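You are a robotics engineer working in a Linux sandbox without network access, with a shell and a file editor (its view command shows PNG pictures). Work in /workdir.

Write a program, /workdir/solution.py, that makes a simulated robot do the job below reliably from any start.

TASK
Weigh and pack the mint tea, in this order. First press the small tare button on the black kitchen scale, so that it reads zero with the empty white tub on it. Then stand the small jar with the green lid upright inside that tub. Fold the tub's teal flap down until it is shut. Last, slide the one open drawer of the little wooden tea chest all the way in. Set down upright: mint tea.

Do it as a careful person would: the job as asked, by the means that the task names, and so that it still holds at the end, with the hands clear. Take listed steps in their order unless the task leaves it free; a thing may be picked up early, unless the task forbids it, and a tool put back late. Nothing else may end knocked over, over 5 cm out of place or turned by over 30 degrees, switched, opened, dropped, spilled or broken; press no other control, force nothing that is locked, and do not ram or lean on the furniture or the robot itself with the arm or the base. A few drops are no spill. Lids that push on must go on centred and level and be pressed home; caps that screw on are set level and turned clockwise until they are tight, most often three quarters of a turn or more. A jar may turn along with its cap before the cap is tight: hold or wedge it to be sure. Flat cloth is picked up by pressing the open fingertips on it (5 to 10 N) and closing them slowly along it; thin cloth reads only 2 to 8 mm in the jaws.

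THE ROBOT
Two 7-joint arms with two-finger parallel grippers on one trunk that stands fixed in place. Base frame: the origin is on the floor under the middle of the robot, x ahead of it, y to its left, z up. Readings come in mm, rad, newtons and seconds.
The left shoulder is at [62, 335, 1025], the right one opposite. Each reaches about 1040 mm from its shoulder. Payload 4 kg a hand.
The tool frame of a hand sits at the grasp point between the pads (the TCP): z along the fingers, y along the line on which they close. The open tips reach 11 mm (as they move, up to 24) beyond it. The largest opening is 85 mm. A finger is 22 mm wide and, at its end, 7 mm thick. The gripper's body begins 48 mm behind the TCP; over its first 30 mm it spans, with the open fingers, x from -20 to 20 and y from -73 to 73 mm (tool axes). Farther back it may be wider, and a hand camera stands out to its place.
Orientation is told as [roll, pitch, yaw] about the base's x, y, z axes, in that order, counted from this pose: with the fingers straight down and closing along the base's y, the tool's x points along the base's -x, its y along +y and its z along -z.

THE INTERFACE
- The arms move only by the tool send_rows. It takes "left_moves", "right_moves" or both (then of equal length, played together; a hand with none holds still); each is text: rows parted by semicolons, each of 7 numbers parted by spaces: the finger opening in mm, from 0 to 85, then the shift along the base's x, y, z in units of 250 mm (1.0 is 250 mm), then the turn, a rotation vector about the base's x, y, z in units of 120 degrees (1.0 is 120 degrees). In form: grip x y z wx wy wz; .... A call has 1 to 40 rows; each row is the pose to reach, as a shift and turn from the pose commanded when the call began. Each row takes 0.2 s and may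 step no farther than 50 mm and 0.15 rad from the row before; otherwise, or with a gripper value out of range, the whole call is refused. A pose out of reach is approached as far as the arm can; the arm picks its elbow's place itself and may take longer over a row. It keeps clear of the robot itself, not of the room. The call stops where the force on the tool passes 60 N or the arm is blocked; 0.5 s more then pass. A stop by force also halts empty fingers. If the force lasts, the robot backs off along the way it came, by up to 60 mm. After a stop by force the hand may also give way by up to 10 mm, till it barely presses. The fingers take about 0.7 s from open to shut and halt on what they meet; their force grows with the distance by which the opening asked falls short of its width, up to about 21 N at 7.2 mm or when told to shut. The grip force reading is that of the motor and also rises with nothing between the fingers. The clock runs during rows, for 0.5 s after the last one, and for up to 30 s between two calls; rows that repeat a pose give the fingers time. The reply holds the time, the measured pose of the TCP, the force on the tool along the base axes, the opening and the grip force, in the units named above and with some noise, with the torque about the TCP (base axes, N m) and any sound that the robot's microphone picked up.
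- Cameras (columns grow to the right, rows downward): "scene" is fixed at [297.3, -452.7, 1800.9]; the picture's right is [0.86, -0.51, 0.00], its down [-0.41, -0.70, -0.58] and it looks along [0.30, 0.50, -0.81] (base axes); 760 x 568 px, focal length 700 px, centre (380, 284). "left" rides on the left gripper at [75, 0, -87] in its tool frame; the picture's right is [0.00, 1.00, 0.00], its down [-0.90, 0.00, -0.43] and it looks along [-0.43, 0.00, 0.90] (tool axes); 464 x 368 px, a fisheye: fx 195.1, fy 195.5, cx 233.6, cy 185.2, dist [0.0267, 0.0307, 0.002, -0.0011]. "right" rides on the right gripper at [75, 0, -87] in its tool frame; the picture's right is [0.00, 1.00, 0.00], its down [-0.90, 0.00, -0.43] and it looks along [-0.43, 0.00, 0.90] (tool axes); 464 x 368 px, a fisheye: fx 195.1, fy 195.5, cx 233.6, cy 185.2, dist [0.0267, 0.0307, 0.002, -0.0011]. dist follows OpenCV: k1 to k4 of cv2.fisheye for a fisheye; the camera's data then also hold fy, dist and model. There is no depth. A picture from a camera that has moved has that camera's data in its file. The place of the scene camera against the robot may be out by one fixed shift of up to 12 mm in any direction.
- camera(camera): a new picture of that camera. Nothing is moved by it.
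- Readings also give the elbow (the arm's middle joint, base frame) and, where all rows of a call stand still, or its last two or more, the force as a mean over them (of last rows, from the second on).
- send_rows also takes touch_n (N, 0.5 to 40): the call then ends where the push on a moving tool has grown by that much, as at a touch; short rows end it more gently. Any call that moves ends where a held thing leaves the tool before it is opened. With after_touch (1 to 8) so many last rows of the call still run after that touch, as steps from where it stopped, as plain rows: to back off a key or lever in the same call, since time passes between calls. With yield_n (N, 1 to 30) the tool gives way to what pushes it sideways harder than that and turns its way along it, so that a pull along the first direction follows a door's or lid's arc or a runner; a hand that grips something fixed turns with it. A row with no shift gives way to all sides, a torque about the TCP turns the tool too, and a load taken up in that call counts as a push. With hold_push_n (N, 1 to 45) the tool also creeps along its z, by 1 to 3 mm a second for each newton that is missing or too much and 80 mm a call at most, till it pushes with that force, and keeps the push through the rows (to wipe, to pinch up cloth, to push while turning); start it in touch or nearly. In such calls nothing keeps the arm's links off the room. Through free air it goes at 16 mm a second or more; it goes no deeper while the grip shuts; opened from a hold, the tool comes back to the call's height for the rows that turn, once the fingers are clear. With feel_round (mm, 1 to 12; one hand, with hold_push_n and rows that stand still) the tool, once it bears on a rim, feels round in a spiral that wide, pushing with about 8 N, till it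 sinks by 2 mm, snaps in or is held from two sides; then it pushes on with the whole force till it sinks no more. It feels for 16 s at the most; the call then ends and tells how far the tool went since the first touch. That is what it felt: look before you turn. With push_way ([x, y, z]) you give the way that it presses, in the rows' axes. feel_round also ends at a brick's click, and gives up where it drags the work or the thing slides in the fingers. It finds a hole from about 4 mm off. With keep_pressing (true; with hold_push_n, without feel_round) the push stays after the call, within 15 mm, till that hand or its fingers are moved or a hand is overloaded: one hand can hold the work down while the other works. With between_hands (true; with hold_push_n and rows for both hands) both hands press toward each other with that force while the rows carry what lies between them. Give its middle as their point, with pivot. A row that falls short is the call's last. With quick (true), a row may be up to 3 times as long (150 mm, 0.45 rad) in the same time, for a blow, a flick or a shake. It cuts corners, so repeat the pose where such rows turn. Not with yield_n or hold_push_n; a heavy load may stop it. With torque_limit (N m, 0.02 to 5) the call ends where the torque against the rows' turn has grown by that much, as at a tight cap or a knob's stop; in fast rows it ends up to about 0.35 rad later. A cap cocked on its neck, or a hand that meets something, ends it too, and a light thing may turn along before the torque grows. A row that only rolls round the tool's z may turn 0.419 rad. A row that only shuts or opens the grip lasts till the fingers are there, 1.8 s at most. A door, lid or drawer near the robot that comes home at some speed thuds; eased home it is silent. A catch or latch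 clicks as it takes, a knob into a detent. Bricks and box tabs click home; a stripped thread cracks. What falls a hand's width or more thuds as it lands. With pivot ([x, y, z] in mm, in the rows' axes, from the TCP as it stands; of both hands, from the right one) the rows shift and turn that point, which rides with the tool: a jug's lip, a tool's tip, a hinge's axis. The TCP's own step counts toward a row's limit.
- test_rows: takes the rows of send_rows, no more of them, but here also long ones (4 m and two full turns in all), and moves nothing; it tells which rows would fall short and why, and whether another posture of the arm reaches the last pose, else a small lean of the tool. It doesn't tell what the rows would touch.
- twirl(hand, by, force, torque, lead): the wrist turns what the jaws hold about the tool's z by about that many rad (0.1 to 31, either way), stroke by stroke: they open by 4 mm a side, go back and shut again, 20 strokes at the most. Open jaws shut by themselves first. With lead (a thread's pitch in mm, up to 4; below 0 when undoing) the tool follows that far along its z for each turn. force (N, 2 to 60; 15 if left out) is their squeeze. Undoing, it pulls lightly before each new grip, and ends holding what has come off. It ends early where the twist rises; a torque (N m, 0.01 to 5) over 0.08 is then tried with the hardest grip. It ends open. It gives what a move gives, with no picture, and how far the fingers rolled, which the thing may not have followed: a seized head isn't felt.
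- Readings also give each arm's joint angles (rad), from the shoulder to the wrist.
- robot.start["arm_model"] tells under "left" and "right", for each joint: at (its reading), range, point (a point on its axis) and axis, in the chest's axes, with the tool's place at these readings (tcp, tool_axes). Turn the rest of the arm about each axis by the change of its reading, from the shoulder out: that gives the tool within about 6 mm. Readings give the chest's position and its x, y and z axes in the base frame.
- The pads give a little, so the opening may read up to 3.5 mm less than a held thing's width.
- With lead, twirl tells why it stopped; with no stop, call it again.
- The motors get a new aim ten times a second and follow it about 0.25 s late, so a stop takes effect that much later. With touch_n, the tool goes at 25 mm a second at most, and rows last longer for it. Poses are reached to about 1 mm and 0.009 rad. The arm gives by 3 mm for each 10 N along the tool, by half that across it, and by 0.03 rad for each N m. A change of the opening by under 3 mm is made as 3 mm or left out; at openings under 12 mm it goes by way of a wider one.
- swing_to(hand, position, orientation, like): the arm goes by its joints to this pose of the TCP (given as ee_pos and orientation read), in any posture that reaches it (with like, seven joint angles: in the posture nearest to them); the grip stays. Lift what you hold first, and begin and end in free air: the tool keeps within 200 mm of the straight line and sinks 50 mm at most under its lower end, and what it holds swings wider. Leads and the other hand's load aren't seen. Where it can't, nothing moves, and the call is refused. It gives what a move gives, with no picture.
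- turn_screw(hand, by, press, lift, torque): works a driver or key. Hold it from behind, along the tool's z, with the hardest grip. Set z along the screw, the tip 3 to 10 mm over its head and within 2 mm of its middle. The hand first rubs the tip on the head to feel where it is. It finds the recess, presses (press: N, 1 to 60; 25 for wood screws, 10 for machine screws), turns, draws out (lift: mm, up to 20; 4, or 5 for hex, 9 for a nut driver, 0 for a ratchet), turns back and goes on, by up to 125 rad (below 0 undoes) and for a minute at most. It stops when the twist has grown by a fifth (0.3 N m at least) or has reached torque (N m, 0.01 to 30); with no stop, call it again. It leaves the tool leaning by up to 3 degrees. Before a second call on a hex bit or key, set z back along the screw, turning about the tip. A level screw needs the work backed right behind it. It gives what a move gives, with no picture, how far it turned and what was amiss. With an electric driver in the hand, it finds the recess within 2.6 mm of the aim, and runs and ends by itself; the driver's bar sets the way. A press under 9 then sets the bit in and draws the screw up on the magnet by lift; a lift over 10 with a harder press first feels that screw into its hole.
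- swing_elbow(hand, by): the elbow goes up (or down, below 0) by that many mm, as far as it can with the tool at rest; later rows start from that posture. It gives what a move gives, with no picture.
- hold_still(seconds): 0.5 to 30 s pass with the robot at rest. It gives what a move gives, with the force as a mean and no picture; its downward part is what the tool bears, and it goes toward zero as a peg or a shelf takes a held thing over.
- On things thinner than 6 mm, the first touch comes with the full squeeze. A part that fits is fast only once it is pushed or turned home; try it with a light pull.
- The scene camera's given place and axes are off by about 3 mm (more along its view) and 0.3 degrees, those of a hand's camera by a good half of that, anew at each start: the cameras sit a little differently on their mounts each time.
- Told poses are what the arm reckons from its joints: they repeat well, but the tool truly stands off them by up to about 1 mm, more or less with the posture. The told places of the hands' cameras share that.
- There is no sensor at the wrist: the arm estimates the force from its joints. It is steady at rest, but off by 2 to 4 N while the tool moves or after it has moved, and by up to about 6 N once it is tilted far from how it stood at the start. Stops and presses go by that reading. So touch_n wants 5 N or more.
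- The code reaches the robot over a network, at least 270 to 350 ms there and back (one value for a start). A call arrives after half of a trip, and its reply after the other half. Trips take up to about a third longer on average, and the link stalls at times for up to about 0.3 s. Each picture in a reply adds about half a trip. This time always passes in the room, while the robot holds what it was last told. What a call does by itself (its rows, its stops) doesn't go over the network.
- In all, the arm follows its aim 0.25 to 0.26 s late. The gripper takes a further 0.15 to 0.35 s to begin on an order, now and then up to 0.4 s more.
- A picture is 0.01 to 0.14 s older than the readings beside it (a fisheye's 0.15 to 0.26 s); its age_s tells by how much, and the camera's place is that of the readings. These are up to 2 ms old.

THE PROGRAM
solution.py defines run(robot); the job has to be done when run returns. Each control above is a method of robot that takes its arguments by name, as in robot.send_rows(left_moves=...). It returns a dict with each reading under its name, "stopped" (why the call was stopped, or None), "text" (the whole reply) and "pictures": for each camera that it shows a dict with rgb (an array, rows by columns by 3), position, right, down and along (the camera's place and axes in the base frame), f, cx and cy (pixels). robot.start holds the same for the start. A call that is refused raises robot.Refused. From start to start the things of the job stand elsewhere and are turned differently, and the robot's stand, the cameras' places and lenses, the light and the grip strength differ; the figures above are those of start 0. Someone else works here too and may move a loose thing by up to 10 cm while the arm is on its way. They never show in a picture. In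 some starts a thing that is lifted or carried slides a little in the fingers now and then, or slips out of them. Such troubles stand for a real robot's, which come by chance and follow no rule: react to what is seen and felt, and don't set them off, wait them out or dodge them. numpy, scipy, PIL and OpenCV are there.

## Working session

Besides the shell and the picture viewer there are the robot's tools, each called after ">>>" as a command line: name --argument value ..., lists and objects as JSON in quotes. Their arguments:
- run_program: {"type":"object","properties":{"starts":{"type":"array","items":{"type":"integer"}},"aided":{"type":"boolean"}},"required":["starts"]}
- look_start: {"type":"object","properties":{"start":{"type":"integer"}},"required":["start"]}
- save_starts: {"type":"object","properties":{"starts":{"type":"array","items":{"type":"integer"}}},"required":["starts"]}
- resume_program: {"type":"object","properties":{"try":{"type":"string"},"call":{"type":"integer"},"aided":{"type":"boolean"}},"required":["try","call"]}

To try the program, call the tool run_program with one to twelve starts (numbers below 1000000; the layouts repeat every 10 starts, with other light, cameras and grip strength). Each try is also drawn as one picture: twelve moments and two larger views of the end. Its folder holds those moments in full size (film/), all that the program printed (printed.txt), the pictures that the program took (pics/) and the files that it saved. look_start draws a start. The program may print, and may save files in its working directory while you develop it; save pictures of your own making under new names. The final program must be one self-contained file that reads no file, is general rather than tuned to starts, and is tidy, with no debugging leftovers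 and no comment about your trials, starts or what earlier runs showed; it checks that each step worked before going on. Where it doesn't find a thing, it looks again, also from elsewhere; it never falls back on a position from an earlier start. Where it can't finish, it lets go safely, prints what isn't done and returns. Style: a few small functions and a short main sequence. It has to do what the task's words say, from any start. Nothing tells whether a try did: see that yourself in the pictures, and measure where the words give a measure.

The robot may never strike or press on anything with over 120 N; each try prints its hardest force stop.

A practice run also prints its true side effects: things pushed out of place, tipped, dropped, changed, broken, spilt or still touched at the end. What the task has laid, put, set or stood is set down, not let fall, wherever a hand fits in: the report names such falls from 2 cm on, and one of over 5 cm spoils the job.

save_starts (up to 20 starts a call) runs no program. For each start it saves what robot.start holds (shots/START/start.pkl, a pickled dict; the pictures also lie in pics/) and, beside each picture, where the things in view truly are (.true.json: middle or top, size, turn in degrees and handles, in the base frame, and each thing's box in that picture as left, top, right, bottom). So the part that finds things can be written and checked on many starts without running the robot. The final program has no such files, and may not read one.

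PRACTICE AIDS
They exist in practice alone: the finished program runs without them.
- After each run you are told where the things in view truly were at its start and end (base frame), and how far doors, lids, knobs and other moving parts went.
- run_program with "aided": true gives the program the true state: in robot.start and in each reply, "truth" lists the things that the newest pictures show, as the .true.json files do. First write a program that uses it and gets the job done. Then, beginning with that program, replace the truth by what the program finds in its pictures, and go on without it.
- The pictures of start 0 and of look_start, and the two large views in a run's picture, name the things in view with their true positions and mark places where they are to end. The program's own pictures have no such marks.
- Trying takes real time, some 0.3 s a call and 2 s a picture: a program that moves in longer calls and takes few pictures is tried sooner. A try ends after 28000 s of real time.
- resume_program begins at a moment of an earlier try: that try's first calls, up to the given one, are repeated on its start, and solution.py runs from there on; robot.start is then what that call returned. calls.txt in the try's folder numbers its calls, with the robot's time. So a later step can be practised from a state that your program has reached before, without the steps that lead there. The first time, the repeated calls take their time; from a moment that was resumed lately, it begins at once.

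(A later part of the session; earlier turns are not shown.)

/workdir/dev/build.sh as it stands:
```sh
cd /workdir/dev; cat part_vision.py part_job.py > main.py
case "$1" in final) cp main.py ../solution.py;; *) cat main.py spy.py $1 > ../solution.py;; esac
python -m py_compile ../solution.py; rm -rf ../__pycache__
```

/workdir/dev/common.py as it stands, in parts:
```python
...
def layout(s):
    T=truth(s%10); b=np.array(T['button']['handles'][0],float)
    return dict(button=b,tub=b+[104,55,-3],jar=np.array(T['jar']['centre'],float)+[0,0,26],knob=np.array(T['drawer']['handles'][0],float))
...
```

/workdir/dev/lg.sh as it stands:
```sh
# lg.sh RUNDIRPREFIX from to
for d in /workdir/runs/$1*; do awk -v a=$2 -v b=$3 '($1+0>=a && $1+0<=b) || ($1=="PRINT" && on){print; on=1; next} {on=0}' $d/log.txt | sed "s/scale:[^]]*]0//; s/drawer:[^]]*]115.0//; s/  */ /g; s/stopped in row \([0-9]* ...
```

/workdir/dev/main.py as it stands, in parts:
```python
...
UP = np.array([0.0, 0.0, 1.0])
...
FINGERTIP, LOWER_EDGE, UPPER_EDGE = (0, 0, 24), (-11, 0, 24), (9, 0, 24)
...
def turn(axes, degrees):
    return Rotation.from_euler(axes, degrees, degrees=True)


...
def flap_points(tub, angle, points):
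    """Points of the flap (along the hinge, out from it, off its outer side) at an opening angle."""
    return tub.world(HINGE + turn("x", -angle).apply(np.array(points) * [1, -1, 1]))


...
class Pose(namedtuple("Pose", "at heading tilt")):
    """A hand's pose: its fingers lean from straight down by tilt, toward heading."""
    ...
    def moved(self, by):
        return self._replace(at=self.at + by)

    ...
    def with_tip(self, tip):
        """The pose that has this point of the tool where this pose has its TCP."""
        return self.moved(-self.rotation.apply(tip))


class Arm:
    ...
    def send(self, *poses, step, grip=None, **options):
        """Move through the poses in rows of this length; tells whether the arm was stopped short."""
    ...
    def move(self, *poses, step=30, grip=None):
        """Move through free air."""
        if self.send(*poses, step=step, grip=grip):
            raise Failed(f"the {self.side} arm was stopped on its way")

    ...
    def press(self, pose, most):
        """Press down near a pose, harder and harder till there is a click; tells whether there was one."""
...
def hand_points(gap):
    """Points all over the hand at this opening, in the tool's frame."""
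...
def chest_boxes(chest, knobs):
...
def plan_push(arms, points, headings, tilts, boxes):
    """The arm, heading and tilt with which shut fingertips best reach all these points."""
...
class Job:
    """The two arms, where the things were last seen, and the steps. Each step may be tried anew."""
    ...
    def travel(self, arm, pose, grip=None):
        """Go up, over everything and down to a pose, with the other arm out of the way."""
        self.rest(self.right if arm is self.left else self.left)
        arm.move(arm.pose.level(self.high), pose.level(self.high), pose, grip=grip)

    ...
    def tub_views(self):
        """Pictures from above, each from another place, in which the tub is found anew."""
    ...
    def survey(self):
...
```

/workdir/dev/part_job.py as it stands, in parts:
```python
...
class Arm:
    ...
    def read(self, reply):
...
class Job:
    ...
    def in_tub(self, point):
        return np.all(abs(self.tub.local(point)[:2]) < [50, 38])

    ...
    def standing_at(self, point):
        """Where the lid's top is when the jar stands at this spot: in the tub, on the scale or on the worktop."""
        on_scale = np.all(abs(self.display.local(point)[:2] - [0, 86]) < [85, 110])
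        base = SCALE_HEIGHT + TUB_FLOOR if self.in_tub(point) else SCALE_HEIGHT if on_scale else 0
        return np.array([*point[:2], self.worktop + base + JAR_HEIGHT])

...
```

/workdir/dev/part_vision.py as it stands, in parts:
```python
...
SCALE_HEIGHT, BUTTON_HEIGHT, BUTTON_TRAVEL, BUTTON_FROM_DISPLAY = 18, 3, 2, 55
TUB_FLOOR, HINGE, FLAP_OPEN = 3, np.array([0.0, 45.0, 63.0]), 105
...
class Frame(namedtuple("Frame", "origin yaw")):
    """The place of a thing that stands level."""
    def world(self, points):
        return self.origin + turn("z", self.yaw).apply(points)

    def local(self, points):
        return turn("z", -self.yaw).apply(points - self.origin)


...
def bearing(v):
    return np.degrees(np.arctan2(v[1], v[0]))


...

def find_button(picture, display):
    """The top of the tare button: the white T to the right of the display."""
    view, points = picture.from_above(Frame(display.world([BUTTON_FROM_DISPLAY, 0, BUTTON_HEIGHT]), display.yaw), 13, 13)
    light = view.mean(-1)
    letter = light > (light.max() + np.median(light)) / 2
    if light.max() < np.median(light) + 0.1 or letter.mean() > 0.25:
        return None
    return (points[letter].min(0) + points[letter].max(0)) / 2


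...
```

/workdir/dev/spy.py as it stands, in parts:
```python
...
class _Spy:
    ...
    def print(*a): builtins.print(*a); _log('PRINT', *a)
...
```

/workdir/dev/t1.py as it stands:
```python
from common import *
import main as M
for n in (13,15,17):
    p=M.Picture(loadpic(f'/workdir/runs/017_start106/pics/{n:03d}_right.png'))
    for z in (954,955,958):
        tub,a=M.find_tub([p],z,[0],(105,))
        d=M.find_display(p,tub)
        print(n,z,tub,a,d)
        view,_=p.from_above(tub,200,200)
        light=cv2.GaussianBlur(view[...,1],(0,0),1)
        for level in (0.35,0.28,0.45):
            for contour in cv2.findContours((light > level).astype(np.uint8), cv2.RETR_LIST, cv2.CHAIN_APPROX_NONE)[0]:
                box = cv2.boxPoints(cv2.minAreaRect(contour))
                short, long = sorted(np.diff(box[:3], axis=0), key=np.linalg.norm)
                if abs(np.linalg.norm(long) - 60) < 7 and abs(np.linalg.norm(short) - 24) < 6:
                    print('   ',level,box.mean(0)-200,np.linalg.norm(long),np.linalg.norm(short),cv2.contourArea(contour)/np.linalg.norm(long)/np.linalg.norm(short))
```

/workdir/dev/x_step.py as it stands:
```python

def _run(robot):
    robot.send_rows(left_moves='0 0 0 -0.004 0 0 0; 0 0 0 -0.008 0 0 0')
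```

```bash
cd /workdir/dev; python - <<'E'
s=open('part_vision.py').read()
old=s[s.index("            if abs(np.linalg.norm(long) - 60) < 7"):s.index("def find_button")]
new='''            filled = cv2.contourArea(cv2.convexHull(contour)) > 1100
            if filled and abs(np.linalg.norm(long) - 60) < 7 and abs(np.linalg.norm(short) - 24) < 6:
                for yaw in tub.yaw + bearing(long) + np.array([0, 180]):
                    display = Frame(tub.world([*box.mean(0) - 200, 0]), yaw)
                    if on_scale(display, tub.origin):
                        return display
    return None


def on_scale(display, point):
    return np.all(abs(display.local(point)[:2] - [0, 86]) < [85, 110])


'''
s=s.replace(old,new); open('part_vision.py','w').write(s)
s=open('part_job.py').read()
s=s.replace('''        on_scale = np.all(abs(self.display.local(point)[:2] - [0, 86]) < [85, 110])
        base = SCALE_HEIGHT + TUB_FLOOR if self.in_tub(point) else SCALE_HEIGHT if on_scale else 0
''','''        base = SCALE_HEIGHT + TUB_FLOOR if self.in_tub(point) else SCALE_HEIGHT if on_scale(self.display, point) else 0
''')
open('part_job.py','w').write(s)
E
bash build.sh x_step.py; python t1.py | grep Frame | cut -c1-20,110-220; bash lg.sh 022_start21 10 40 200; cat ../runs/022_start21/calls.txt | tail -8 | cut -c1-200
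```

```text
13 954 Frame(origin=) 105.68664398598821 Frame(origin=array([ 695.69691571, -179.41906484,  954.        ]), yaw=np.float64(269.8531
13 955 Frame(origin=)) 105.52471915666206 Frame(origin=array([ 696.12286278, -179.31053399,  955.        ]), yaw=np.float64(269.938
13 958 Frame(origin=) 105.01145906544572 Frame(origin=array([ 696.35318554, -179.46459633,  958.        ]), yaw=np.float64(270.1893
15 954 Frame(origin=)) 105.72083811844743 Frame(origin=array([ 695.48164332, -179.27441706,  954.        ]), yaw=np.float64(-90.040
15 955 Frame(origin=) 105.53532866433517 Frame(origin=array([ 695.41900921, -179.66649777,  955.        ]), yaw=np.float64(270.0411
15 958 Frame(origin=) 104.98384994851924 Frame(origin=array([ 696.25387348, -179.88484088,  958.        ]), yaw=np.float64(270.3076
17 954 Frame(origin=)) 105.8073893585247 Frame(origin=array([ 695.59596151, -179.32680883,  954.        ]), yaw=np.float64(-90.0572
17 955 Frame(origin= 105.62358129191688 Frame(origin=array([ 695.55776258, -179.30239416,  955.        ]), yaw=np.float64(270.06274
17 958 Frame(origin= 105.08243181441776 Frame(origin=array([ 696.40551213, -180.08784724,  958.        ]), yaw=np.float64(270.35478
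10 PIC 4 right look_down<survey<_run jar:[766,144,966]0 lid:[698,-14,1071]105.0 tub:[698,-72,988]0
11 33.7 tr<look_down<tub_views<_run r [628.9,-110.5,1210.1] h11 t32 F [1.2,1.7,-2.1] g 85.3 q [0.3,0.3,-0.2,1.1,0.2,1.2,-0.3]
12 PIC 5 right look_down<tub_views<_run jar:[766,144,966]0 lid:[698,-14,1071]105.0 tub:[698,-72,988]0
13 37.9 move<rest<travel<_run r [379.1,-349.9,1210.0] h0 t25 F [1.2,0.7,-0.5] g 85.3 q [0.1,-0.3,0.1,1.7,0.0,1.3,0.1]
14 43.4 tr<_run l [681.2,33.0,1161.7] h-0 t50 F [-0.2,1.4,2.2] g 0.0 q [0.6,0.4,-0.1,1.3,0.8,0.8,-1.0]
15 51.9 move<_run l [680.7,-103.8,1069.4] h-0 t50 F [0.1,2.6,1.7] g 0.0 q [0.8,0.7,-0.0,1.1,0.9,0.9,-1.3]
16 54.0 move<_run l [673.7,-87.3,1080.6] h-0 t26 F [0.4,1.0,0.0] g 0.0 q [0.7,0.9,-0.2,0.5,0.5,1.5,-0.8]
17 55.2 move<_run l [679.4,-91.8,1066.5] h-0 t26 F [-1.0,1.9,3.2] g 0.0 q [0.7,0.9,-0.2,0.4,0.5,1.5,-0.8]
18 59.2 feel<press<shut_flap<_run l [685.3,-97.2,1053.0] h-0 t26 F [0.6,1.5,3.0] g 0.0 ["touch16] q [0.7,1.0,-0.2,0.4,0.5,1.4,-0.8]
19 60.5 press<shut_flap<_run l [684.5,-95.8,1052.5] h0 t26 F [0.0,2.4,6.5] g 0.0 q [0.7,1.0,-0.2,0.4,0.5,1.4,-0.8]
20 61.7 press<shut_flap<_run l [684.5,-95.8,1052.4] h0 t26 F [0.7,1.9,6.3] g 0.0 q [0.7,0.9,-0.2,0.4,0.5,1.4,-0.8]
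21 63.0 press<shut_flap<_run l [684.6,-95.7,1052.2] h-0 t26 F [0.7,2.0,8.6] g 0.0 q [0.7,0.9,-0.2,0.5,0.5,1.4,-0.8]
22 64.3 press<shut_flap<_run l [684.6,-95.7,1052.1] h-0 t26 F [0.3,2.1,10.4] g 0.0 q [0.7,0.9,-0.2,0.5,0.5,1.4,-0.8]
23 65.5 press<shut_flap<_run l [684.8,-95.6,1052.1] h-0 t26 F [0.1,1.9,11.9] g 0.0 q [0.7,0.9,-0.2,0.5,0.5,1.4,-0.8]
24 66.9 press<shut_flap<_run l [684.7,-95.7,1052.0] h0 t27 F [-0.4,1.8,13.7] g 0.0 q [0.7,0.9,-0.2,0.5,0.5,1.4,-0.8]
25 68.1 press<shut_flap<_run l [684.8,-95.7,1051.9] h0 t27 F [-0.3,1.8,14.9] g 0.0 q [0.7,0.9,-0.2,0.5,0.5,1.4,-0.8]
26 69.4 press<shut_flap<_run l [684.8,-95.7,1051.7] h1 t27 F [-0.6,1.9,16.9] g 0.0 q [0.7,0.9,-0.2,0.5,0.5,1.4,-0.8]
27 70.7 press<shut_flap<_run l [684.9,-96.0,1051.6] h0 t27 F [-0.9,1.7,18.6] g 0.0 q [0.7,0.9,-0.2,0.5,0.5,1.4,-0.8]
28 72.0 press<shut_flap<_run l [684.6,-96.0,1051.4] h0 t27 F [0.3,1.2,20.8] g 0.0 q [0.7,0.9,-0.2,0.5,0.5,1.4,-0.8]
29 73.2 press<shut_flap<_run l [685.2,-95.8,1049.4] h1 t27 F [-0.9,1.4,19.5] g 0.0 ['heard: click'] q [0.7,0.9,-0.2,0.5,0.5,1.4,-0.8]
30 74.9 shut_flap<_run l [664.3,-78.3,1089.6] h0 t26 F [1.2,1.4,0.6] g 0.0 q [0.7,0.9,-0.2,0.5,0.5,1.5,-0.8]
31 PIC 6 scene _run jar:[766,144,966]0 lid:[734,-80,1021]-0.0 tub:[734,-74,988]0
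24 66.9 s send_rows
25 68.1 s send_rows
26 69.4 s send_rows
27 70.7 s send_rows
28 72.0 s send_rows
29 73.2 s send_rows
30 74.9 s send_rows
31 75.3 s camera
```

>>> resume_program --try "022_start21" --call 28 --aided true

```text
start 21: the program ran to its end; ended at 73 s after 1 calls; force stops 0; side effects: cotton tub lid is still touched; picture: runs/023_start21/film.png
truly, at the start (base frame, mm): kitchen scale tare button middle [594.0, -127.0, 959.0], slid to -0.0 (shut 0.0, open 2.0); mint tea jar middle [766.0, 144.0, 966.0], turned 147.0 degrees; dummy keeper tub top [698.0, -72.0, 961.0], turned 0.0 degrees; dummy keeper lid middle [698.0, -14.0, 1071.0], turned to 105.0 degrees (shut 0.0, open 105.0); mint tea drawer middle [846.0, 50.0, 972.0], slid to 115.0 (shut 0.0, open 115.0)
truly, at the end (base frame, mm): kitchen scale tare button middle [594.0, -127.0, 959.0], slid to -0.0 (shut 0.0, open 2.0); mint tea jar middle [766.0, 144.0, 966.0], turned 147.0 degrees; dummy keeper lid middle [702.0, -66.0, 1021.0], turned to -0.0 degrees (shut 0.0, open 105.0); mint tea drawer middle [846.0, 50.0, 972.0], slid to 115.0 (shut 0.0, open 115.0); dummy keeper tub middle [702.0, -60.0, 988.0], turned -3.0 degrees; kitchen scale middle [680.0, -72.0, 949.0], turned -90.0 degrees; used tea mug middle [900.0, -209.0, 986.0], turned -90.0 degrees; berry tea jar middle [950.0, -52.0, 1062.0], turned -85.0 degrees; camomile tea jar middle [950.0, -52.0, 979.0], turned -88.0 degrees; berry tea drawer middle [961.0, -52.0, 1055.0], slid to 0.0 (shut 0.0, open 115.0); camomile tea drawer middle [961.0, -52.0, 972.0], slid to 0.0 (shut 0.0, open 115.0); fennel tea drawer middle [961.0, 50.0, 1055.0], slid to 0.0 (shut 0.0, open 115.0); used beaker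 middle [900.0, -342.0, 985.0], turned -90.0 degrees; pine tea chest middle [990.0, 50.0, 1027.0], turned -90.0 degrees; breakfast tea jar middle [950.0, 152.0, 979.0], turned -98.0 degrees; rooibos tea drawer middle [961.0, 152.0, 1055.0], slid to 0.0 (shut 0.0, open 115.0)
truly, parts that move: kitchen scale tare button slides from 0 (shut) to 2 (open) mm: -0 at the start, -0 to -0 on the way, -0 at the end; dummy keeper lid turns from 0 (shut) to 105 (open) degrees: 105 at the start, -0 to 105 on the way, -0 at the end; mint tea drawer slides from 0 (shut) to 115 (open) mm: 115 at the start, 115 to 115 on the way, 115 at the end; baby jar carousel turns from 0 (shut) to 360 (open) degrees: -0 at the start, -0 to -0 on the way, -0 at the end; berry tea drawer slides from 0 (shut) to 115 (open) mm: 0 at the start, 0 to 0 on the way, 0 at the end; fennel tea drawer slides from 0 (shut) to 115 (open) mm: 0 at the start, 0 to 0 on the way, 0 at the end; camomile tea drawer slides from 0 (shut) to 115 (open) mm: 0 at the start, 0 to 0 on the way, 0 at the end; rooibos tea drawer slides from 0 (shut) to 115 (open) mm: 0 at the start, 0 to 0 on the way, 0 at the end
```

View /workdir/runs/023_start21/film.png

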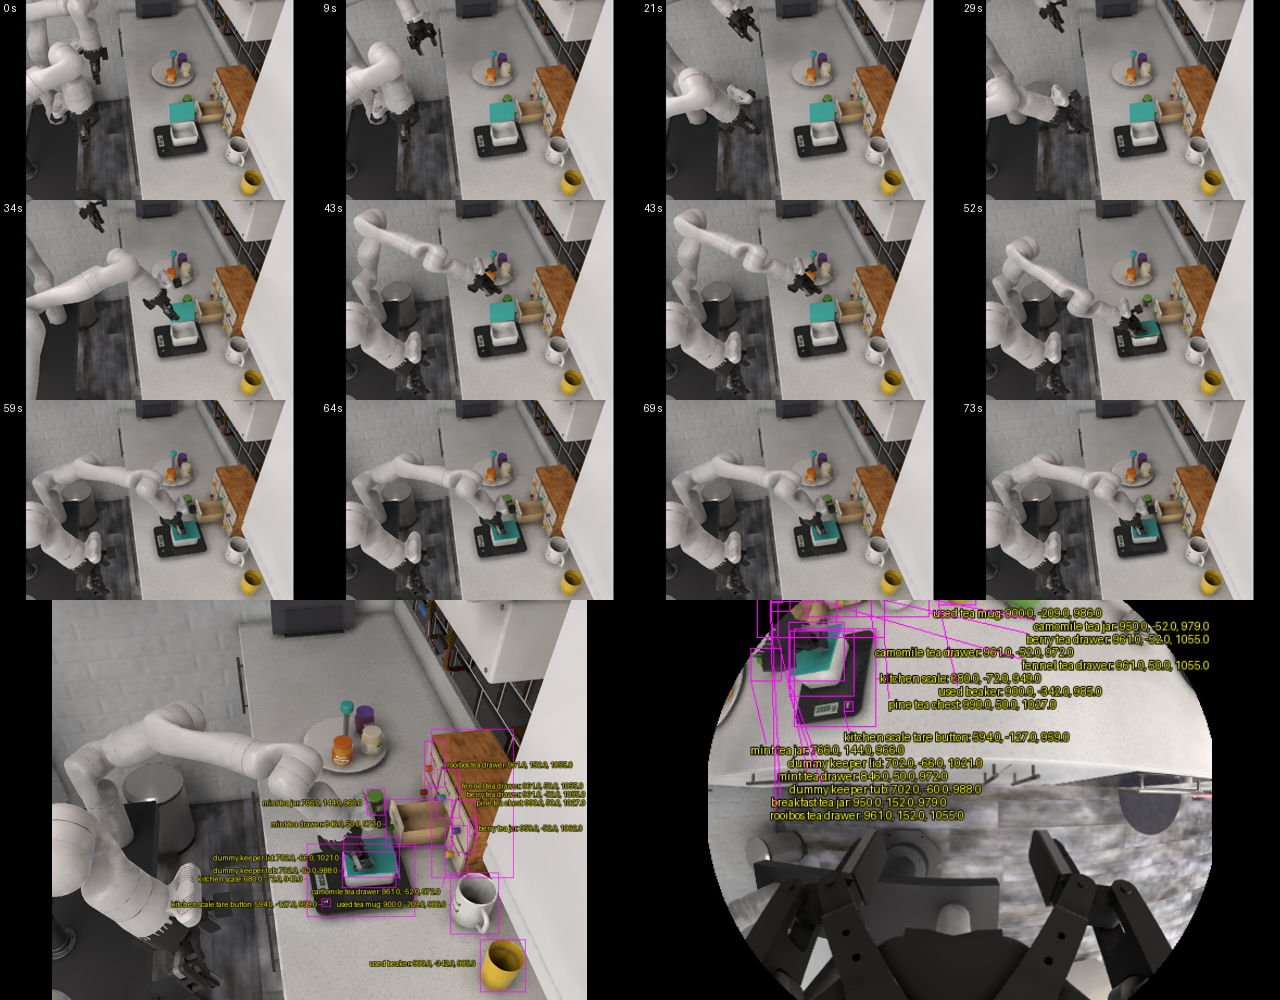

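```bash
cd /workdir; ls runs/023_start21/film; python -c "
from PIL import Image; import glob
print([Image.open(f).size for f in sorted(glob.glob('runs/023_start21/film/*'))])"
```

```text
00_0s.png
01_9s.png
02_21s.png
03_29s.png
04_34s.png
05_43s.png
06_43s.png
07_52s.png
08_59s.png
09_64s.png
10_69s.png
11_73s.png
[(640, 400), (640, 400), (640, 400), (640, 400), (640, 400), (640, 400), (640, 400), (640, 400), (640, 400), (640, 400), (640, 400), (640, 400)]
```

```bash
cd /workdir/dev; cat > x_step.py <<'E'

def _show(robot, tag):
    r = robot._r.camera(camera='right')
    T = {t['name'].split()[-1]: t for t in r.get('truth', []) if t['name'].startswith(('dummy'))}
    print(tag, r['time'], r['left_ee_pos'], r['left_wrist_force'], {k: (t.get('centre', t.get('top')), t.get('now', t.get('turn'))) for k, t in T.items()})
def _run(robot):
    _show(robot, 'before')
    robot.send_rows(left_moves='0 0 0 -0.004 0 0 0; 0 0 0 -0.008 0 0 0')
    for k in range(4): _show(robot, 'held')
    robot.hold_still(seconds=2); _show(robot, 'held')
    for k in range(6):
        robot.send_rows(left_moves='0 0 0 0.016 0 0 0'); _show(robot, 'up4')
E
bash build.sh x_step.py
```

```text
(no output)
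```

>>> resume_program --try "022_start21" --call 28 --aided true

```text
start 21: the program crashed; ended at 73 s after 1 calls; force stops 0; side effects: cotton tub lid is still touched; picture: runs/024_start21/film.png
truly, at the start (base frame, mm): kitchen scale tare button middle [594.0, -127.0, 959.0], slid to -0.0 (shut 0.0, open 2.0); mint tea jar middle [766.0, 144.0, 966.0], turned 147.0 degrees; dummy keeper tub top [698.0, -72.0, 961.0], turned 0.0 degrees; dummy keeper lid middle [698.0, -14.0, 1071.0], turned to 105.0 degrees (shut 0.0, open 105.0); mint tea drawer middle [846.0, 50.0, 972.0], slid to 115.0 (shut 0.0, open 115.0)
truly, at the end (base frame, mm): kitchen scale tare button middle [594.0, -127.0, 959.0], slid to -0.0 (shut 0.0, open 2.0); mint tea jar middle [766.0, 144.0, 966.0], turned 147.0 degrees; dummy keeper lid middle [699.0, -78.0, 1023.0], turned to 1.7 degrees (shut 0.0, open 105.0); mint tea drawer middle [846.0, 50.0, 972.0], slid to 115.0 (shut 0.0, open 115.0); dummy keeper tub middle [699.0, -72.0, 988.0], turned 0.0 degrees; kitchen scale middle [680.0, -72.0, 949.0], turned -90.0 degrees; used tea mug middle [900.0, -209.0, 986.0], turned -90.0 degrees; berry tea jar middle [950.0, -52.0, 1062.0], turned -85.0 degrees; camomile tea jar middle [950.0, -52.0, 979.0], turned -88.0 degrees; berry tea drawer middle [961.0, -52.0, 1055.0], slid to 0.0 (shut 0.0, open 115.0); camomile tea drawer middle [961.0, -52.0, 972.0], slid to 0.0 (shut 0.0, open 115.0); fennel tea drawer middle [961.0, 50.0, 1055.0], slid to 0.0 (shut 0.0, open 115.0); used beaker middle [900.0, -342.0, 985.0], turned -90.0 degrees; pine tea chest middle [990.0, 50.0, 1027.0], turned -90.0 degrees; breakfast tea jar middle [950.0, 152.0,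 979.0], turned -98.0 degrees; rooibos tea drawer middle [961.0, 152.0, 1055.0], slid to 0.0 (shut 0.0, open 115.0)
truly, parts that move: kitchen scale tare button slides from 0 (shut) to 2 (open) mm: -0 at the start, -0 to -0 on the way, -0 at the end; dummy keeper lid turns from 0 (shut) to 105 (open) degrees: 105 at the start, 1.7 to 105 on the way, 1.7 at the end; mint tea drawer slides from 0 (shut) to 115 (open) mm: 115 at the start, 115 to 115 on the way, 115 at the end; berry tea drawer slides from 0 (shut) to 115 (open) mm: 0 at the start, 0 to 0 on the way, 0 at the end; camomile tea drawer slides from 0 (shut) to 115 (open) mm: 0 at the start, 0 to 0 on the way, 0 at the end; fennel tea drawer slides from 0 (shut) to 115 (open) mm: 0 at the start, 0 to 0 on the way, 0 at the end; rooibos tea drawer slides from 0 (shut) to 115 (open) mm: 0 at the start, 0 to 0 on the way, 0 at the end
Traceback (most recent call last):
  File "solution.py", line 862, in run
    _run(_Spy(robot))
    ~~~~^^^^^^^^^^^^^
  File "solution.py", line 869, in _run
    _show(robot, 'before')
    ~~~~~^^^^^^^^^^^^^^^^^
  File "solution.py", line 867, in _show
    print(tag, r['time'], r['left_ee_pos'], r['left_wrist_force'], {k: (t.get('centre', t.get('top')), t.get('now', t.get('turn'))) for k, t in T.items()})
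               ~^^^^^^^^
KeyError: 'time'
```

```bash
cd /workdir/dev; sed -i "s/print(tag, r\['time'\], r\['left_ee_pos'\], r\['left_wrist_force'\], /print(tag, /" x_step.py; sed -i "s/    r = robot._r.camera(camera='right')/    r = robot.camera(camera='right')/" x_step.py; bash build.sh x_step.py
```

```text
(no output)
```

>>> resume_program --try "022_start21" --call 28 --aided true

```text
start 21: the program ran to its end; ended at 90 s after 20 calls; force stops 0; side effects: none; picture: runs/025_start21/film.png
truly, at the start (base frame, mm): kitchen scale tare button middle [594.0, -127.0, 959.0], slid to -0.0 (shut 0.0, open 2.0); mint tea jar middle [766.0, 144.0, 966.0], turned 147.0 degrees; dummy keeper tub top [698.0, -72.0, 961.0], turned 0.0 degrees; dummy keeper lid middle [698.0, -14.0, 1071.0], turned to 105.0 degrees (shut 0.0, open 105.0); mint tea drawer middle [846.0, 50.0, 972.0], slid to 115.0 (shut 0.0, open 115.0)
truly, at the end (base frame, mm): kitchen scale tare button middle [594.0, -127.0, 959.0], slid to -0.0 (shut 0.0, open 2.0); mint tea jar middle [766.0, 144.0, 966.0], turned 147.0 degrees; dummy keeper lid middle [702.0, -62.0, 1021.0], turned to -0.0 degrees (shut 0.0, open 105.0); mint tea drawer middle [846.0, 50.0, 972.0], slid to 115.0 (shut 0.0, open 115.0); dummy keeper tub middle [703.0, -56.0, 988.0], turned -2.0 degrees; kitchen scale middle [680.0, -72.0, 949.0], turned -90.0 degrees; used tea mug middle [900.0, -209.0, 986.0], turned -90.0 degrees; berry tea jar middle [950.0, -52.0, 1062.0], turned -85.0 degrees; camomile tea jar middle [950.0, -52.0, 979.0], turned -88.0 degrees; berry tea drawer middle [961.0, -52.0, 1055.0], slid to 0.0 (shut 0.0, open 115.0); camomile tea drawer middle [961.0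, -52.0, 972.0], slid to 0.0 (shut 0.0, open 115.0); fennel tea drawer middle [961.0, 50.0, 1055.0], slid to 0.0 (shut 0.0, open 115.0); used beaker middle [900.0, -342.0, 985.0], turned -90.0 degrees; pine tea chest middle [990.0, 50.0, 1027.0], turned -90.0 degrees; breakfast tea jar middle [950.0, 152.0, 979.0], turned -98.0 degrees; rooibos tea drawer middle [961.0, 152.0, 1055.0], slid to 0.0 (shut 0.0, open 115.0)
truly, parts that move: kitchen scale tare button slides from 0 (shut) to 2 (open) mm: -0 at the start, -0 to -0 on the way, -0 at the end; dummy keeper lid turns from 0 (shut) to 105 (open) degrees: 105 at the start, -0 to 105 on the way, -0 at the end; mint tea drawer slides from 0 (shut) to 115 (open) mm: 115 at the start, 115 to 115 on the way, 115 at the end; berry tea drawer slides from 0 (shut) to 115 (open) mm: 0 at the start, 0 to 0 on the way, 0 at the end; camomile tea drawer slides from 0 (shut) to 115 (open) mm: 0 at the start, 0 to 0 on the way, 0 at the end; fennel tea drawer slides from 0 (shut) to 115 (open) mm: 0 at the start, 0 to 0 on the way, 0 at the end; rooibos tea drawer slides from 0 (shut) to 115 (open) mm: 0 at the start, 0 to 0 on the way, 0 at the end
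before {'lid': ([699.0, -78.0, 1023.0], 1.7), 'tub': ([699.0, -72.0, 988.0], None)}
held {'lid': ([702.0, -63.0, 1021.0], -0.0), 'tub': ([702.0, -57.0, 988.0], None)}
held {'lid': ([702.0, -63.0, 1021.0], -0.0), 'tub': ([702.0, -57.0, 988.0], None)}
held {'lid': ([702.0, -63.0, 1021.0], -0.0), 'tub': ([702.0, -57.0, 988.0], None)}
held {'lid': ([702.0, -63.0, 1021.0], -0.0), 'tub': ([703.0, -57.0, 988.0], None)}
held {'lid': ([703.0, -63.0, 1021.0], -0.0), 'tub': ([703.0, -57.0, 988.0], None)}
up4 {'lid': ([703.0, -63.0, 1021.0], -0.0), 'tub': ([703.0, -57.0, 988.0], None)}
up4 {'lid': ([703.0, -63.0, 1021.0], -0.0), 'tub': ([703.0, -57.0, 988.0], None)}
up4 {'lid': ([703.0, -62.0, 1021.0], -0.0), 'tub': ([703.0, -56.0, 988.0], None)}
up4 {'lid': ([703.0, -62.0, 1021.0], -0.0), 'tub': ([703.0, -56.0, 988.0], None)}
up4 {'lid': ([703.0, -62.0, 1021.0], -0.0), 'tub': ([703.0, -56.0, 988.0], None)}
up4 {'lid': ([702.0, -62.0, 1021.0], -0.0), 'tub': ([703.0, -56.0, 988.0], None)}
```

```bash
cd /workdir/dev; grep -v PIC ../runs/025_start21/log.txt | cut -c1-140
```

```text
PRINT before {'lid': ([699.0,-78.0,1023.0],1.7),'tub': ([699.0,-72.0,988.0],None)}
2 73.8 _run l [683.4,-96.4,1049.2] h0 t27 F [-2.3,2.4,21.2] g 0.0 ['heard: click']  q [0.7,0.9,-0.2,0.5,0.5,1.4,-0.8]
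PRINT held {'lid': ([702.0,-63.0,1021.0],-0.0),'tub': ([702.0,-57.0,988.0],None)}
PRINT held {'lid': ([702.0,-63.0,1021.0],-0.0),'tub': ([702.0,-57.0,988.0],None)}
PRINT held {'lid': ([702.0,-63.0,1021.0],-0.0),'tub': ([702.0,-57.0,988.0],None)}
PRINT held {'lid': ([702.0,-63.0,1021.0],-0.0),'tub': ([703.0,-57.0,988.0],None)}
7 79.0 _run r [378.8,-349.5,1209.8] h0 t25 F [0.8,0.1,-1.0] g 85.3   q [0.1,-0.3,0.1,1.7,0.0,1.3,0.0]
PRINT held {'lid': ([703.0,-63.0,1021.0],-0.0),'tub': ([703.0,-57.0,988.0],None)}
9 80.6 _run l [684.3,-96.4,1049.4] h0 t27 F [-0.8,1.6,17.5] g 0.0   q [0.7,0.9,-0.2,0.5,0.5,1.4,-0.8]
PRINT up4 {'lid': ([703.0,-63.0,1021.0],-0.0),'tub': ([703.0,-57.0,988.0],None)}
11 82.3 _run l [684.4,-96.4,1049.6] h0 t27 F [1.0,0.8,13.8] g 0.0   q [0.7,0.9,-0.2,0.5,0.5,1.4,-0.8]
PRINT up4 {'lid': ([703.0,-63.0,1021.0],-0.0),'tub': ([703.0,-57.0,988.0],None)}
13 84.0 _run l [684.4,-96.3,1049.7] h0 t27 F [1.8,0.3,9.7] g 0.0   q [0.7,0.9,-0.2,0.5,0.5,1.4,-0.8]
PRINT up4 {'lid': ([703.0,-62.0,1021.0],-0.0),'tub': ([703.0,-56.0,988.0],None)}
15 85.7 _run l [684.5,-96.2,1049.8] h0 t26 F [0.0,1.4,7.1] g 0.0   q [0.7,1.0,-0.2,0.4,0.5,1.4,-0.8]
PRINT up4 {'lid': ([703.0,-62.0,1021.0],-0.0),'tub': ([703.0,-56.0,988.0],None)}
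17 87.4 _run l [684.6,-95.6,1050.0] h0 t26 F [0.6,1.5,3.4] g 0.0   q [0.7,1.0,-0.2,0.4,0.5,1.4,-0.8]
PRINT up4 {'lid': ([703.0,-62.0,1021.0],-0.0),'tub': ([703.0,-56.0,988.0],None)}
19 89.2 _run l [684.3,-95.5,1052.4] h0 t26 F [-0.5,1.7,-0.2] g 0.0   q [0.7,1.0,-0.2,0.4,0.5,1.5,-0.8]
PRINT up4 {'lid': ([702.0,-62.0,1021.0],-0.0),'tub': ([703.0,-56.0,988.0],None)}
```

```bash
cd /workdir/dev; cat > t2.py <<'E'
import glob,re,sys
from common import layout
import numpy as np
rows=[]
for d in sorted(glob.glob('/workdir/runs/0[12]*_*')):
    try: A=open(d+'/log.txt').read().split('\n')
    except: continue
    L=[l for l in A if 'press<shut_flap' in l]; s=int(d.split('start')[-1])
    if not L: continue
    F=[eval(re.search(r'F (\[[^]]*\])',l).group(1))[2] for l in L]
    t=[re.search(r'tub:(\[[^]]*\])',l) for l in A if 'PIC' in l and 'tub:' in l]
    sh=[int(x) for x in (eval(t[-1].group(1))-layout(s)['tub'])[:2]] if t else '?'
    rows.append((max(F[:-1] or F),d[14:17],s,re.search(r' ([lr]) \[',L[0]).group(1),re.search(r'h-?\d+ t\d+',L[0]).group(0),'STOP' if '60 N' in ''.join(L) else '',sh))
for r in sorted(rows): print(*r,end=' | ')
E
python t2.py
```

```text
0.1 015 35 r h-0 t50  [1, 0] | 1.6 014 28 r h1 t50  [1, 0] | 4.4 017 118 r h0 t50  ? | 5.9 015 20 r h0 t50  [1, 1] | 6.1 017 112 l h-0 t50  ? | 6.2 016 26 r h-0 t50  [1, 0] | 6.4 017 108 r h-0 t50  ? | 6.8 011 18 r h0 t50  [-1, 1] | 6.8 014 26 r h-1 t50  [0, 0] | 7.0 017 109 r h0 t50  ? | 7.2 015 37 r h-0 t50  [0, 0] | 7.4 016 17 r h1 t50  [3, 0] | 7.5 013 17 r h-0 t50  [0, 0] | 7.6 015 26 r h-0 t50  [1, 0] | 8.1 015 32 l h0 t50  [0, 0] | 8.2 014 24 r h0 t50  [-2, 0] | 8.7 014 27 r h0 t50  [1, 1] | 9.0 011 19 r h0 t50  [1, -1] | 9.2 016 0 r h1 t50  [1, 1] | 9.5 011 14 r h0 t51  [0, 0] | 9.7 017 103 r h-0 t50 STOP ?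 | 10.1 017 107 r h0 t50  ? | 10.1 020 103 r h0 t50  [0, 0] | 10.2 014 25 r h0 t50  [0, 1] | 10.7 016 15 r h-0 t50  [0, -1] | 11.1 013 15 r h0 t50  [0, 0] | 11.1 014 22 l h-0 t50  [0, 0] | 11.1 017 101 l h-0 t51  ? | 11.2 017 105 r h1 t50  ? | 12.2 015 36 r h0 t51  [1, 1] | 12.6 015 31 l h0 t50  [1, 1] | 12.6 017 106 r h0 t50  ? | 13.2 013 16 r h-0 t50  [0, 1] | 13.2 014 23 r h0 t50  [-1, 2] | 13.7 015 30 r h-0 t50  [0, 0] | 13.7 015 33 r h0 t50  [0, 1] | 14.5 020 33 r h0 t50  [0, 0] | 14.5 022 29 r h-0 t26  [0, -1] | 14.8 016 3 r h0 t50  [0, 0] | 15.2 014 29 r h0 t50  [8, 2] | 15.4 020 100 r h0 t50  [0, 0] | 16.1 017 100 r h-0 t51  ? | 16.2 020 3 r h1 t50  [0, 0] | 16.3 015 34 r h-0 t50  [0, -1] | 17.0 020 29 r h0 t50  [30, 111] | 17.2 022 34 r h-0 t26  [2, -2] | 17.4 011 13 r h-1 t50  [0, 1] | 17.5 022 102 l h0 t26 STOP [0, 3] | 18.1 020 21 l h-0 t50  [1, 3] | 18.2 014 21 l h-0 t50  [2, 2] | 18.4 017 102 l h0 t50  ? | 19.2 020 34 r h0 t51  [0, 3] | 19.2 020 102 l h-0 t50  [2, -4] | 20.8 022 21 l h-0 t26  [36, -2] | 21.9 021 34 r h0 t50  [0, 0] | 23.5 021 29 r h0 t50  [135, 42] | 23.9 021 21 l h-0 t50 STOP [9, -7] | 24.2 021 102 l h0 t50  [17, -6] | 
```

```bash
cd /workdir/dev; bash lg.sh 020_start29 13 40 160; bash lg.sh 021_start29 22 40 160;  bash lg.sh 021_start102 24 40 160; grep -n "press<shut_flap" -A3 ../runs/017_start102/log.txt | tail -8 | cut -c1-160; grep -n "press<shut_flap" -A3 ../runs/017_start103/log.txt | tail -8 | cut -c1-260
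```

```text
13 36.1 tr<shut_flap<_run r [729.1,-2.8,1159.2] h-1 t50 F [-2.1,-0.5,-0.3] g 0.0 q [0.8,0.6,0.3,1.1,0.4,0.8,-0.8]
14 44.9 move<shut_flap<_run r [737.3,-144.5,1059.7] h0 t50 F [-1.2,0.4,-1.1] g 0.0 q [0.6,0.5,0.3,1.6,0.5,0.3,-0.8]
15 47.5 feel<press<shut_flap<_run r [737.0,-144.6,1051.1] h0 t50 F [-2.4,0.0,2.0] g 0.0 ["touch8] q [0.6,0.5,0.3,1.6,0.5,0.3,-0.8]
16 48.7 press<shut_flap<_run r [737.0,-144.7,1050.9] h0 t50 F [-2.5,-0.4,3.6] g 0.0 q [0.6,0.5,0.3,1.6,0.5,0.3,-0.8]
17 49.9 press<shut_flap<_run r [737.0,-144.7,1050.6] h0 t50 F [-2.3,0.1,6.0] g 0.0 q [0.6,0.5,0.3,1.6,0.5,0.3,-0.8]
18 51.1 press<shut_flap<_run r [737.2,-144.6,1050.3] h0 t50 F [-3.2,-0.2,7.8] g 0.0 q [0.6,0.5,0.3,1.6,0.5,0.3,-0.8]
19 52.3 press<shut_flap<_run r [737.1,-144.6,1050.0] h0 t51 F [-1.6,-0.5,9.9] g 0.0 q [0.6,0.5,0.3,1.6,0.5,0.3,-0.8]
20 53.5 press<shut_flap<_run r [737.2,-144.6,1049.8] h0 t51 F [-3.5,-1.0,11.5] g 0.0 q [0.6,0.5,0.3,1.6,0.5,0.3,-0.8]
21 54.7 press<shut_flap<_run r [736.7,-144.4,1049.7] h-0 t51 F [-1.6,-1.5,14.1] g 0.0 q [0.7,0.5,0.4,1.6,0.5,0.3,-0.8]
22 56.0 press<shut_flap<_run r [737.0,-144.4,1049.6] h-0 t51 F [-2.1,-1.8,15.0] g 0.0 q [0.6,0.5,0.4,1.6,0.5,0.3,-0.8]
23 57.2 press<shut_flap<_run r [736.9,-144.4,1049.3] h-0 t51 F [-3.3,-2.3,17.0] g 0.0 q [0.6,0.5,0.4,1.6,0.5,0.3,-0.8]
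24 58.4 press<shut_flap<_run r [733.9,-145.2,1024.2] h0 t48 F [-0.7,-0.2,-5.6] g 0.0 ['heard: click'] q [0.6,0.5,0.3,1.6,0.5,0.3,-0.8]
25 60.0 move<shut_flap<_run r [736.2,-144.6,1092.6] h-0 t50 F [-1.0,1.5,-2.4] g 0.0 q [0.6,0.4,0.3,1.5,0.4,0.4,-0.7]
26 63.2 tr<look_down<tub_views<shut_flap<_run r [678.4,-146.7,1205.7] h9 t32 F [-0.7,1.4,-1.7] g 0.0 q [0.3,0.4,0.0,0.9,0.1,1.2,-0.2]
27 65.2 set_grip<look_down<tub_views<shut_flap<_run r [678.4,-146.6,1205.8] h9 t32 F [-0.8,1.4,-1.5] g 85.1 q [0.3,0.4,0.0,0.9,0.1,1.2,-0.2]
28 PIC 6 right look_down<tub_views<shut_flap<_run jar:[561,119,966]0 lid:[777,8,1015]-0.0 drawer:[896,50,972]114.5 tub:[778,4,982]16
22 57.0 press<shut_flap<_run r [737.4,-124.1,1049.2] h-1 t51 F [-1.4,0.8,12.8] g 0.0 q [0.7,0.5,0.4,1.6,0.5,0.3,-0.9]
23 58.3 press<shut_flap<_run r [737.5,-123.7,1049.1] h-0 t51 F [-3.2,-0.1,14.7] g 0.0 q [0.7,0.5,0.4,1.6,0.5,0.3,-0.9]
24 59.5 press<shut_flap<_run r [737.6,-123.8,1048.8] h-0 t51 F [-4.3,0.0,16.8] g 0.0 q [0.7,0.5,0.4,1.6,0.5,0.3,-0.9]
25 60.7 press<shut_flap<_run r [737.5,-123.8,1048.6] h-0 t51 F [-5.0,-0.1,18.7] g 0.0 q [0.7,0.5,0.4,1.6,0.5,0.3,-0.9]
26 61.9 press<shut_flap<_run r [737.5,-123.7,1048.4] h-1 t51 F [-5.0,0.1,21.6] g 0.0 q [0.7,0.5,0.4,1.6,0.5,0.3,-0.9]
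27 63.1 press<shut_flap<_run r [737.5,-123.7,1048.3] h-1 t52 F [-5.9,-0.2,23.5] g 0.0 q [0.7,0.5,0.4,1.6,0.5,0.3,-0.9]
28 64.4 press<shut_flap<_run r [750.8,-110.4,1072.8] h3 t59 F [-1.4,-4.7,-10.7] g 0.0 ['heard: click','stopped in row 2 (right hand): f passed its limit at 99 N
29 66.0 move<shut_flap<_run r [762.3,-107.8,1183.1] h0 t62 F [-0.1,-1.2,-0.4] g 0.0 q [0.7,0.4,0.3,1.4,0.5,0.3,-0.8]
30 69.3 tr<look_down<tub_views<shut_flap<_run r [677.9,-146.7,1205.2] h8 t32 F [0.1,1.1,0.3] g 0.0 q [0.3,0.4,0.0,1.0,0.1,1.2,-0.2]
31 70.8 set_grip<look_down<tub_views<shut_flap<_run r [678.0,-147.0,1205.1] h9 t32 F [-0.4,1.1,1.1] g 84.7 q [0.4,0.4,0.0,1.0,0.1,1.2,-0.2]
32 PIC 6 right look_down<tub_views<shut_flap<_run jar:[561,119,966]0 lid:[890,-71,1013]-0.0 tub:[883,-65,981]10
24 64.3 press<shut_flap<_run l [736.6,28.5,1049.2] h0 t51 F [-1.8,0.1,15.4] g 0.0 q [0.8,0.6,0.3,1.4,0.7,0.5,-1.1]
25 65.5 press<shut_flap<_run l [736.7,28.2,1049.1] h0 t51 F [-2.9,0.7,17.1] g 0.0 q [0.8,0.6,0.3,1.4,0.7,0.5,-1.1]
26 66.7 press<shut_flap<_run l [736.9,28.2,1048.9] h0 t51 F [-2.9,0.6,19.2] g 0.0 q [0.8,0.6,0.3,1.4,0.7,0.5,-1.1]
27 67.9 press<shut_flap<_run l [737.5,28.1,1048.8] h0 t52 F [-4.1,0.9,20.8] g 0.0 q [0.8,0.6,0.3,1.4,0.7,0.5,-1.1]
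28 69.1 press<shut_flap<_run l [737.7,27.9,1048.7] h1 t51 F [-2.8,0.6,22.5] g 0.0 q [0.8,0.6,0.3,1.4,0.7,0.5,-1.1]
29 70.3 press<shut_flap<_run l [737.7,27.7,1048.5] h1 t52 F [-2.3,0.8,24.2] g 0.0 q [0.8,0.6,0.3,1.4,0.7,0.5,-1.1]
30 71.6 press<shut_flap<_run l [736.0,26.1,1047.1] h1 t51 F [-5.8,-1.0,25.5] g 0.0 ['heard: click'] q [0.8,0.6,0.3,1.4,0.6,0.5,-1.1]
31 73.2 move<shut_flap<_run l [736.6,29.6,1084.1] h0 t50 F [1.3,0.0,0.8] g 0.0 q [0.7,0.6,0.2,1.3,0.6,0.6,-1.0]
32 79.4 move<rest<travel<look_down<tub_views<shut_flap<_run l [380.3,520.2,1207.6] h-0 t25 F [0.4,-1.2,1.2] g 0.0 q [0.1,-0.2,0.7,1.6,-0.2,1.4,0.7]
33 83.8 tr<look_down<tub_views<shut_flap<_run r [677.2,5.9,1206.9] h15 t32 F [2.2,-0.3,0.1] g 85.1 q [0.6,0.6,0.1,0.6,0.1,1.4,-0.3]
34 PIC 6 right look_down<tub_views<shut_flap<_run jar:[571,374,966]0 lid:[766,34,1021]-0.0 tub:[765,40,988]0
52:52 124.4 press<shut_flap l [736.4,7.8,1050.0] h1 t51 F [-2.5,1.0,12.8] g 0.0   q [0.8,0.6,0.3,1.3,0.6,0.5,-1.1]
53:53 125.6 press<shut_flap l [736.6,7.5,1049.7] h0 t51 F [-2.8,1.4,15.5] g 0.0   q [0.8,0.7,0.3,1.3,0.6,0.6,-1.1]
54:54 126.8 press<shut_flap l [736.8,7.8,1049.4] h1 t51 F [-1.5,1.6,16.6] g 0.0   q [0.8,0.6,0.3,1.3,0.6,0.5,-1.1]
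55:55 128.0 press<shut_flap l [736.7,7.7,1049.2] h1 t51 F [-2.5,1.2,18.4] g 0.0   q [0.8,0.6,0.3,1.3,0.6,0.5,-1.1]
56:56 129.2 press<shut_flap l [736.9,5.6,1046.4] h1 t51 F [-2.0,-0.5,18.2] g 0.0 ['heard: click']  q [0.8,0.7,0.3,1.3,0.6,0.6,-1.1]
57-57 130.8 move<shut_flap l [735.9,8.2,1089.9] h0 t50 F [0.0,0.9,2.0] g 0.0   q [0.8,0.6,0.2,1.2,0.6,0.7,-1.0]
58-58 136.8 move<rest<travel<look_down<tub_views<shut_flap l [380.1,520.4,1207.4] h0 t25 F [1.3,-0.1,0.2] g 0.0   q [0.1,-0.2,0.7,1.6,-0.1,1.4,0.6]
59-59 141.4 move<travel<look_down<tub_views<shut_flap r [677.5,5.8,1206.8] h15 t32 F [2.7,1.9,-1.4] g 85.1   q [0.5,0.6,-0.1,0.6,0.3,1.4,-0.3]
60:59 136.6 feel<press<shut_flap r [630.8,-171.0,1050.4] h-0 t50 F [0.2,1.4,1.4] g 0.0 ["stopped in row 10 (right hand): f changed by as much as was asked; the commanded pose now lies on the row's line,as far along as "]  q [0.7,0.3,0.3,1.9,1.0,0.2,-1.3]
61:60 137.8 press<shut_flap r [630.7,-170.8,1049.9] h0 t50 F [0.5,1.4,5.4] g 0.0   q [0.7,0.3,0.4,1.9,1.1,0.3,-1.4]
62:61 139.0 press<shut_flap r [631.0,-170.9,1049.8] h-0 t50 F [0.3,1.2,7.0] g 0.0   q [0.7,0.3,0.4,1.9,1.1,0.3,-1.4]
63:62 140.2 press<shut_flap r [631.0,-171.1,1049.3] h0 t50 F [-0.5,2.0,9.7] g 0.0   q [0.7,0.3,0.4,1.9,1.1,0.3,-1.4]
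64:63 141.6 press<shut_flap r [631.3,-171.2,1046.9] h0 t50 F [1.2,2.3,1.5] g 0.0 ['heard: click','stopped in row 2 (right hand): f passed its limit at 60 N (the readings are from after the stop); the commanded pose is now the me']  q [0.7,0.3,0.4,1.9,1.1,0.2,-
65-64 143.2 move<shut_flap r [630.9,-171.6,1107.2] h0 t50 F [1.3,1.3,-1.4] g 0.0   q [0.6,0.2,0.2,1.8,0.8,0.4,-1.0]
66-65 146.4 move<travel<look_down<tub_views<shut_flap r [572.1,-172.8,1209.6] h9 t32 F [1.8,2.5,-0.9] g 0.0   q [0.4,0.1,0.0,1.3,0.1,1.1,-0.2]
67-66 147.9 set_grip<look_down<tub_views<shut_flap r [572.3,-172.7,1209.2] h9 t32 F [1.1,2.0,-1.7] g 84.3   q [0.4,0.1,0.0,1.3,0.1,1.1,-0.2]
```

```bash
cd /workdir/dev; cat > x_fl.py <<'E'

def _run(robot):
    job = Job(robot); job.survey(); self = job
    def behind(angle):
        return flap_points(self.tub, angle, [0, 84 if angle < 60 else 88, 9])
    next(self.tub_views())
    start = behind(self.flap + 3) + turn("z", self.tub.yaw).apply([0, 22 * (self.flap > 80), 0])
    start[2] = max(start[2], behind(min(self.flap + 3, 90))[2])
    sweep = [start] + [behind(angle) for angle in np.arange(min(self.flap, 100), 12, -6)]
    seat = flap_points(self.tub, 0, [0, LEVER - GAP / 2 - 3.5, 1.5])
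    arm, *lean = plan_push(self.arms, [start + 30 * UP, seat], [self.tub.yaw], (50, 55), chest_boxes(self.chest, self.knobs))
    sweep = [Pose(point, *lean).with_tip(FINGERTIP) for point in sweep]
    seat = Pose(seat, HEADING, TILT).with_tip((-11, 0, hand_points(GAP)[:, 2].max()))
    self.travel(arm, sweep[0].moved(35 * UP), grip=0)
    arm.move(*sweep, step=8)
    arm.move(seat.moved(30 * UP), grip=GAP); arm.move(seat.moved(16 * UP))
    def shut_flap():
        arm.press(seat, most=42)
        arm.send(arm.pose.moved(60 * UP), step=15)
    shut_flap()
    robot.camera(camera='scene')
LEVER, HEADING, TILT, GAP = 83, 0, 50, 64
E
bash build.sh x_fl.py
```

```text
(no output)
```

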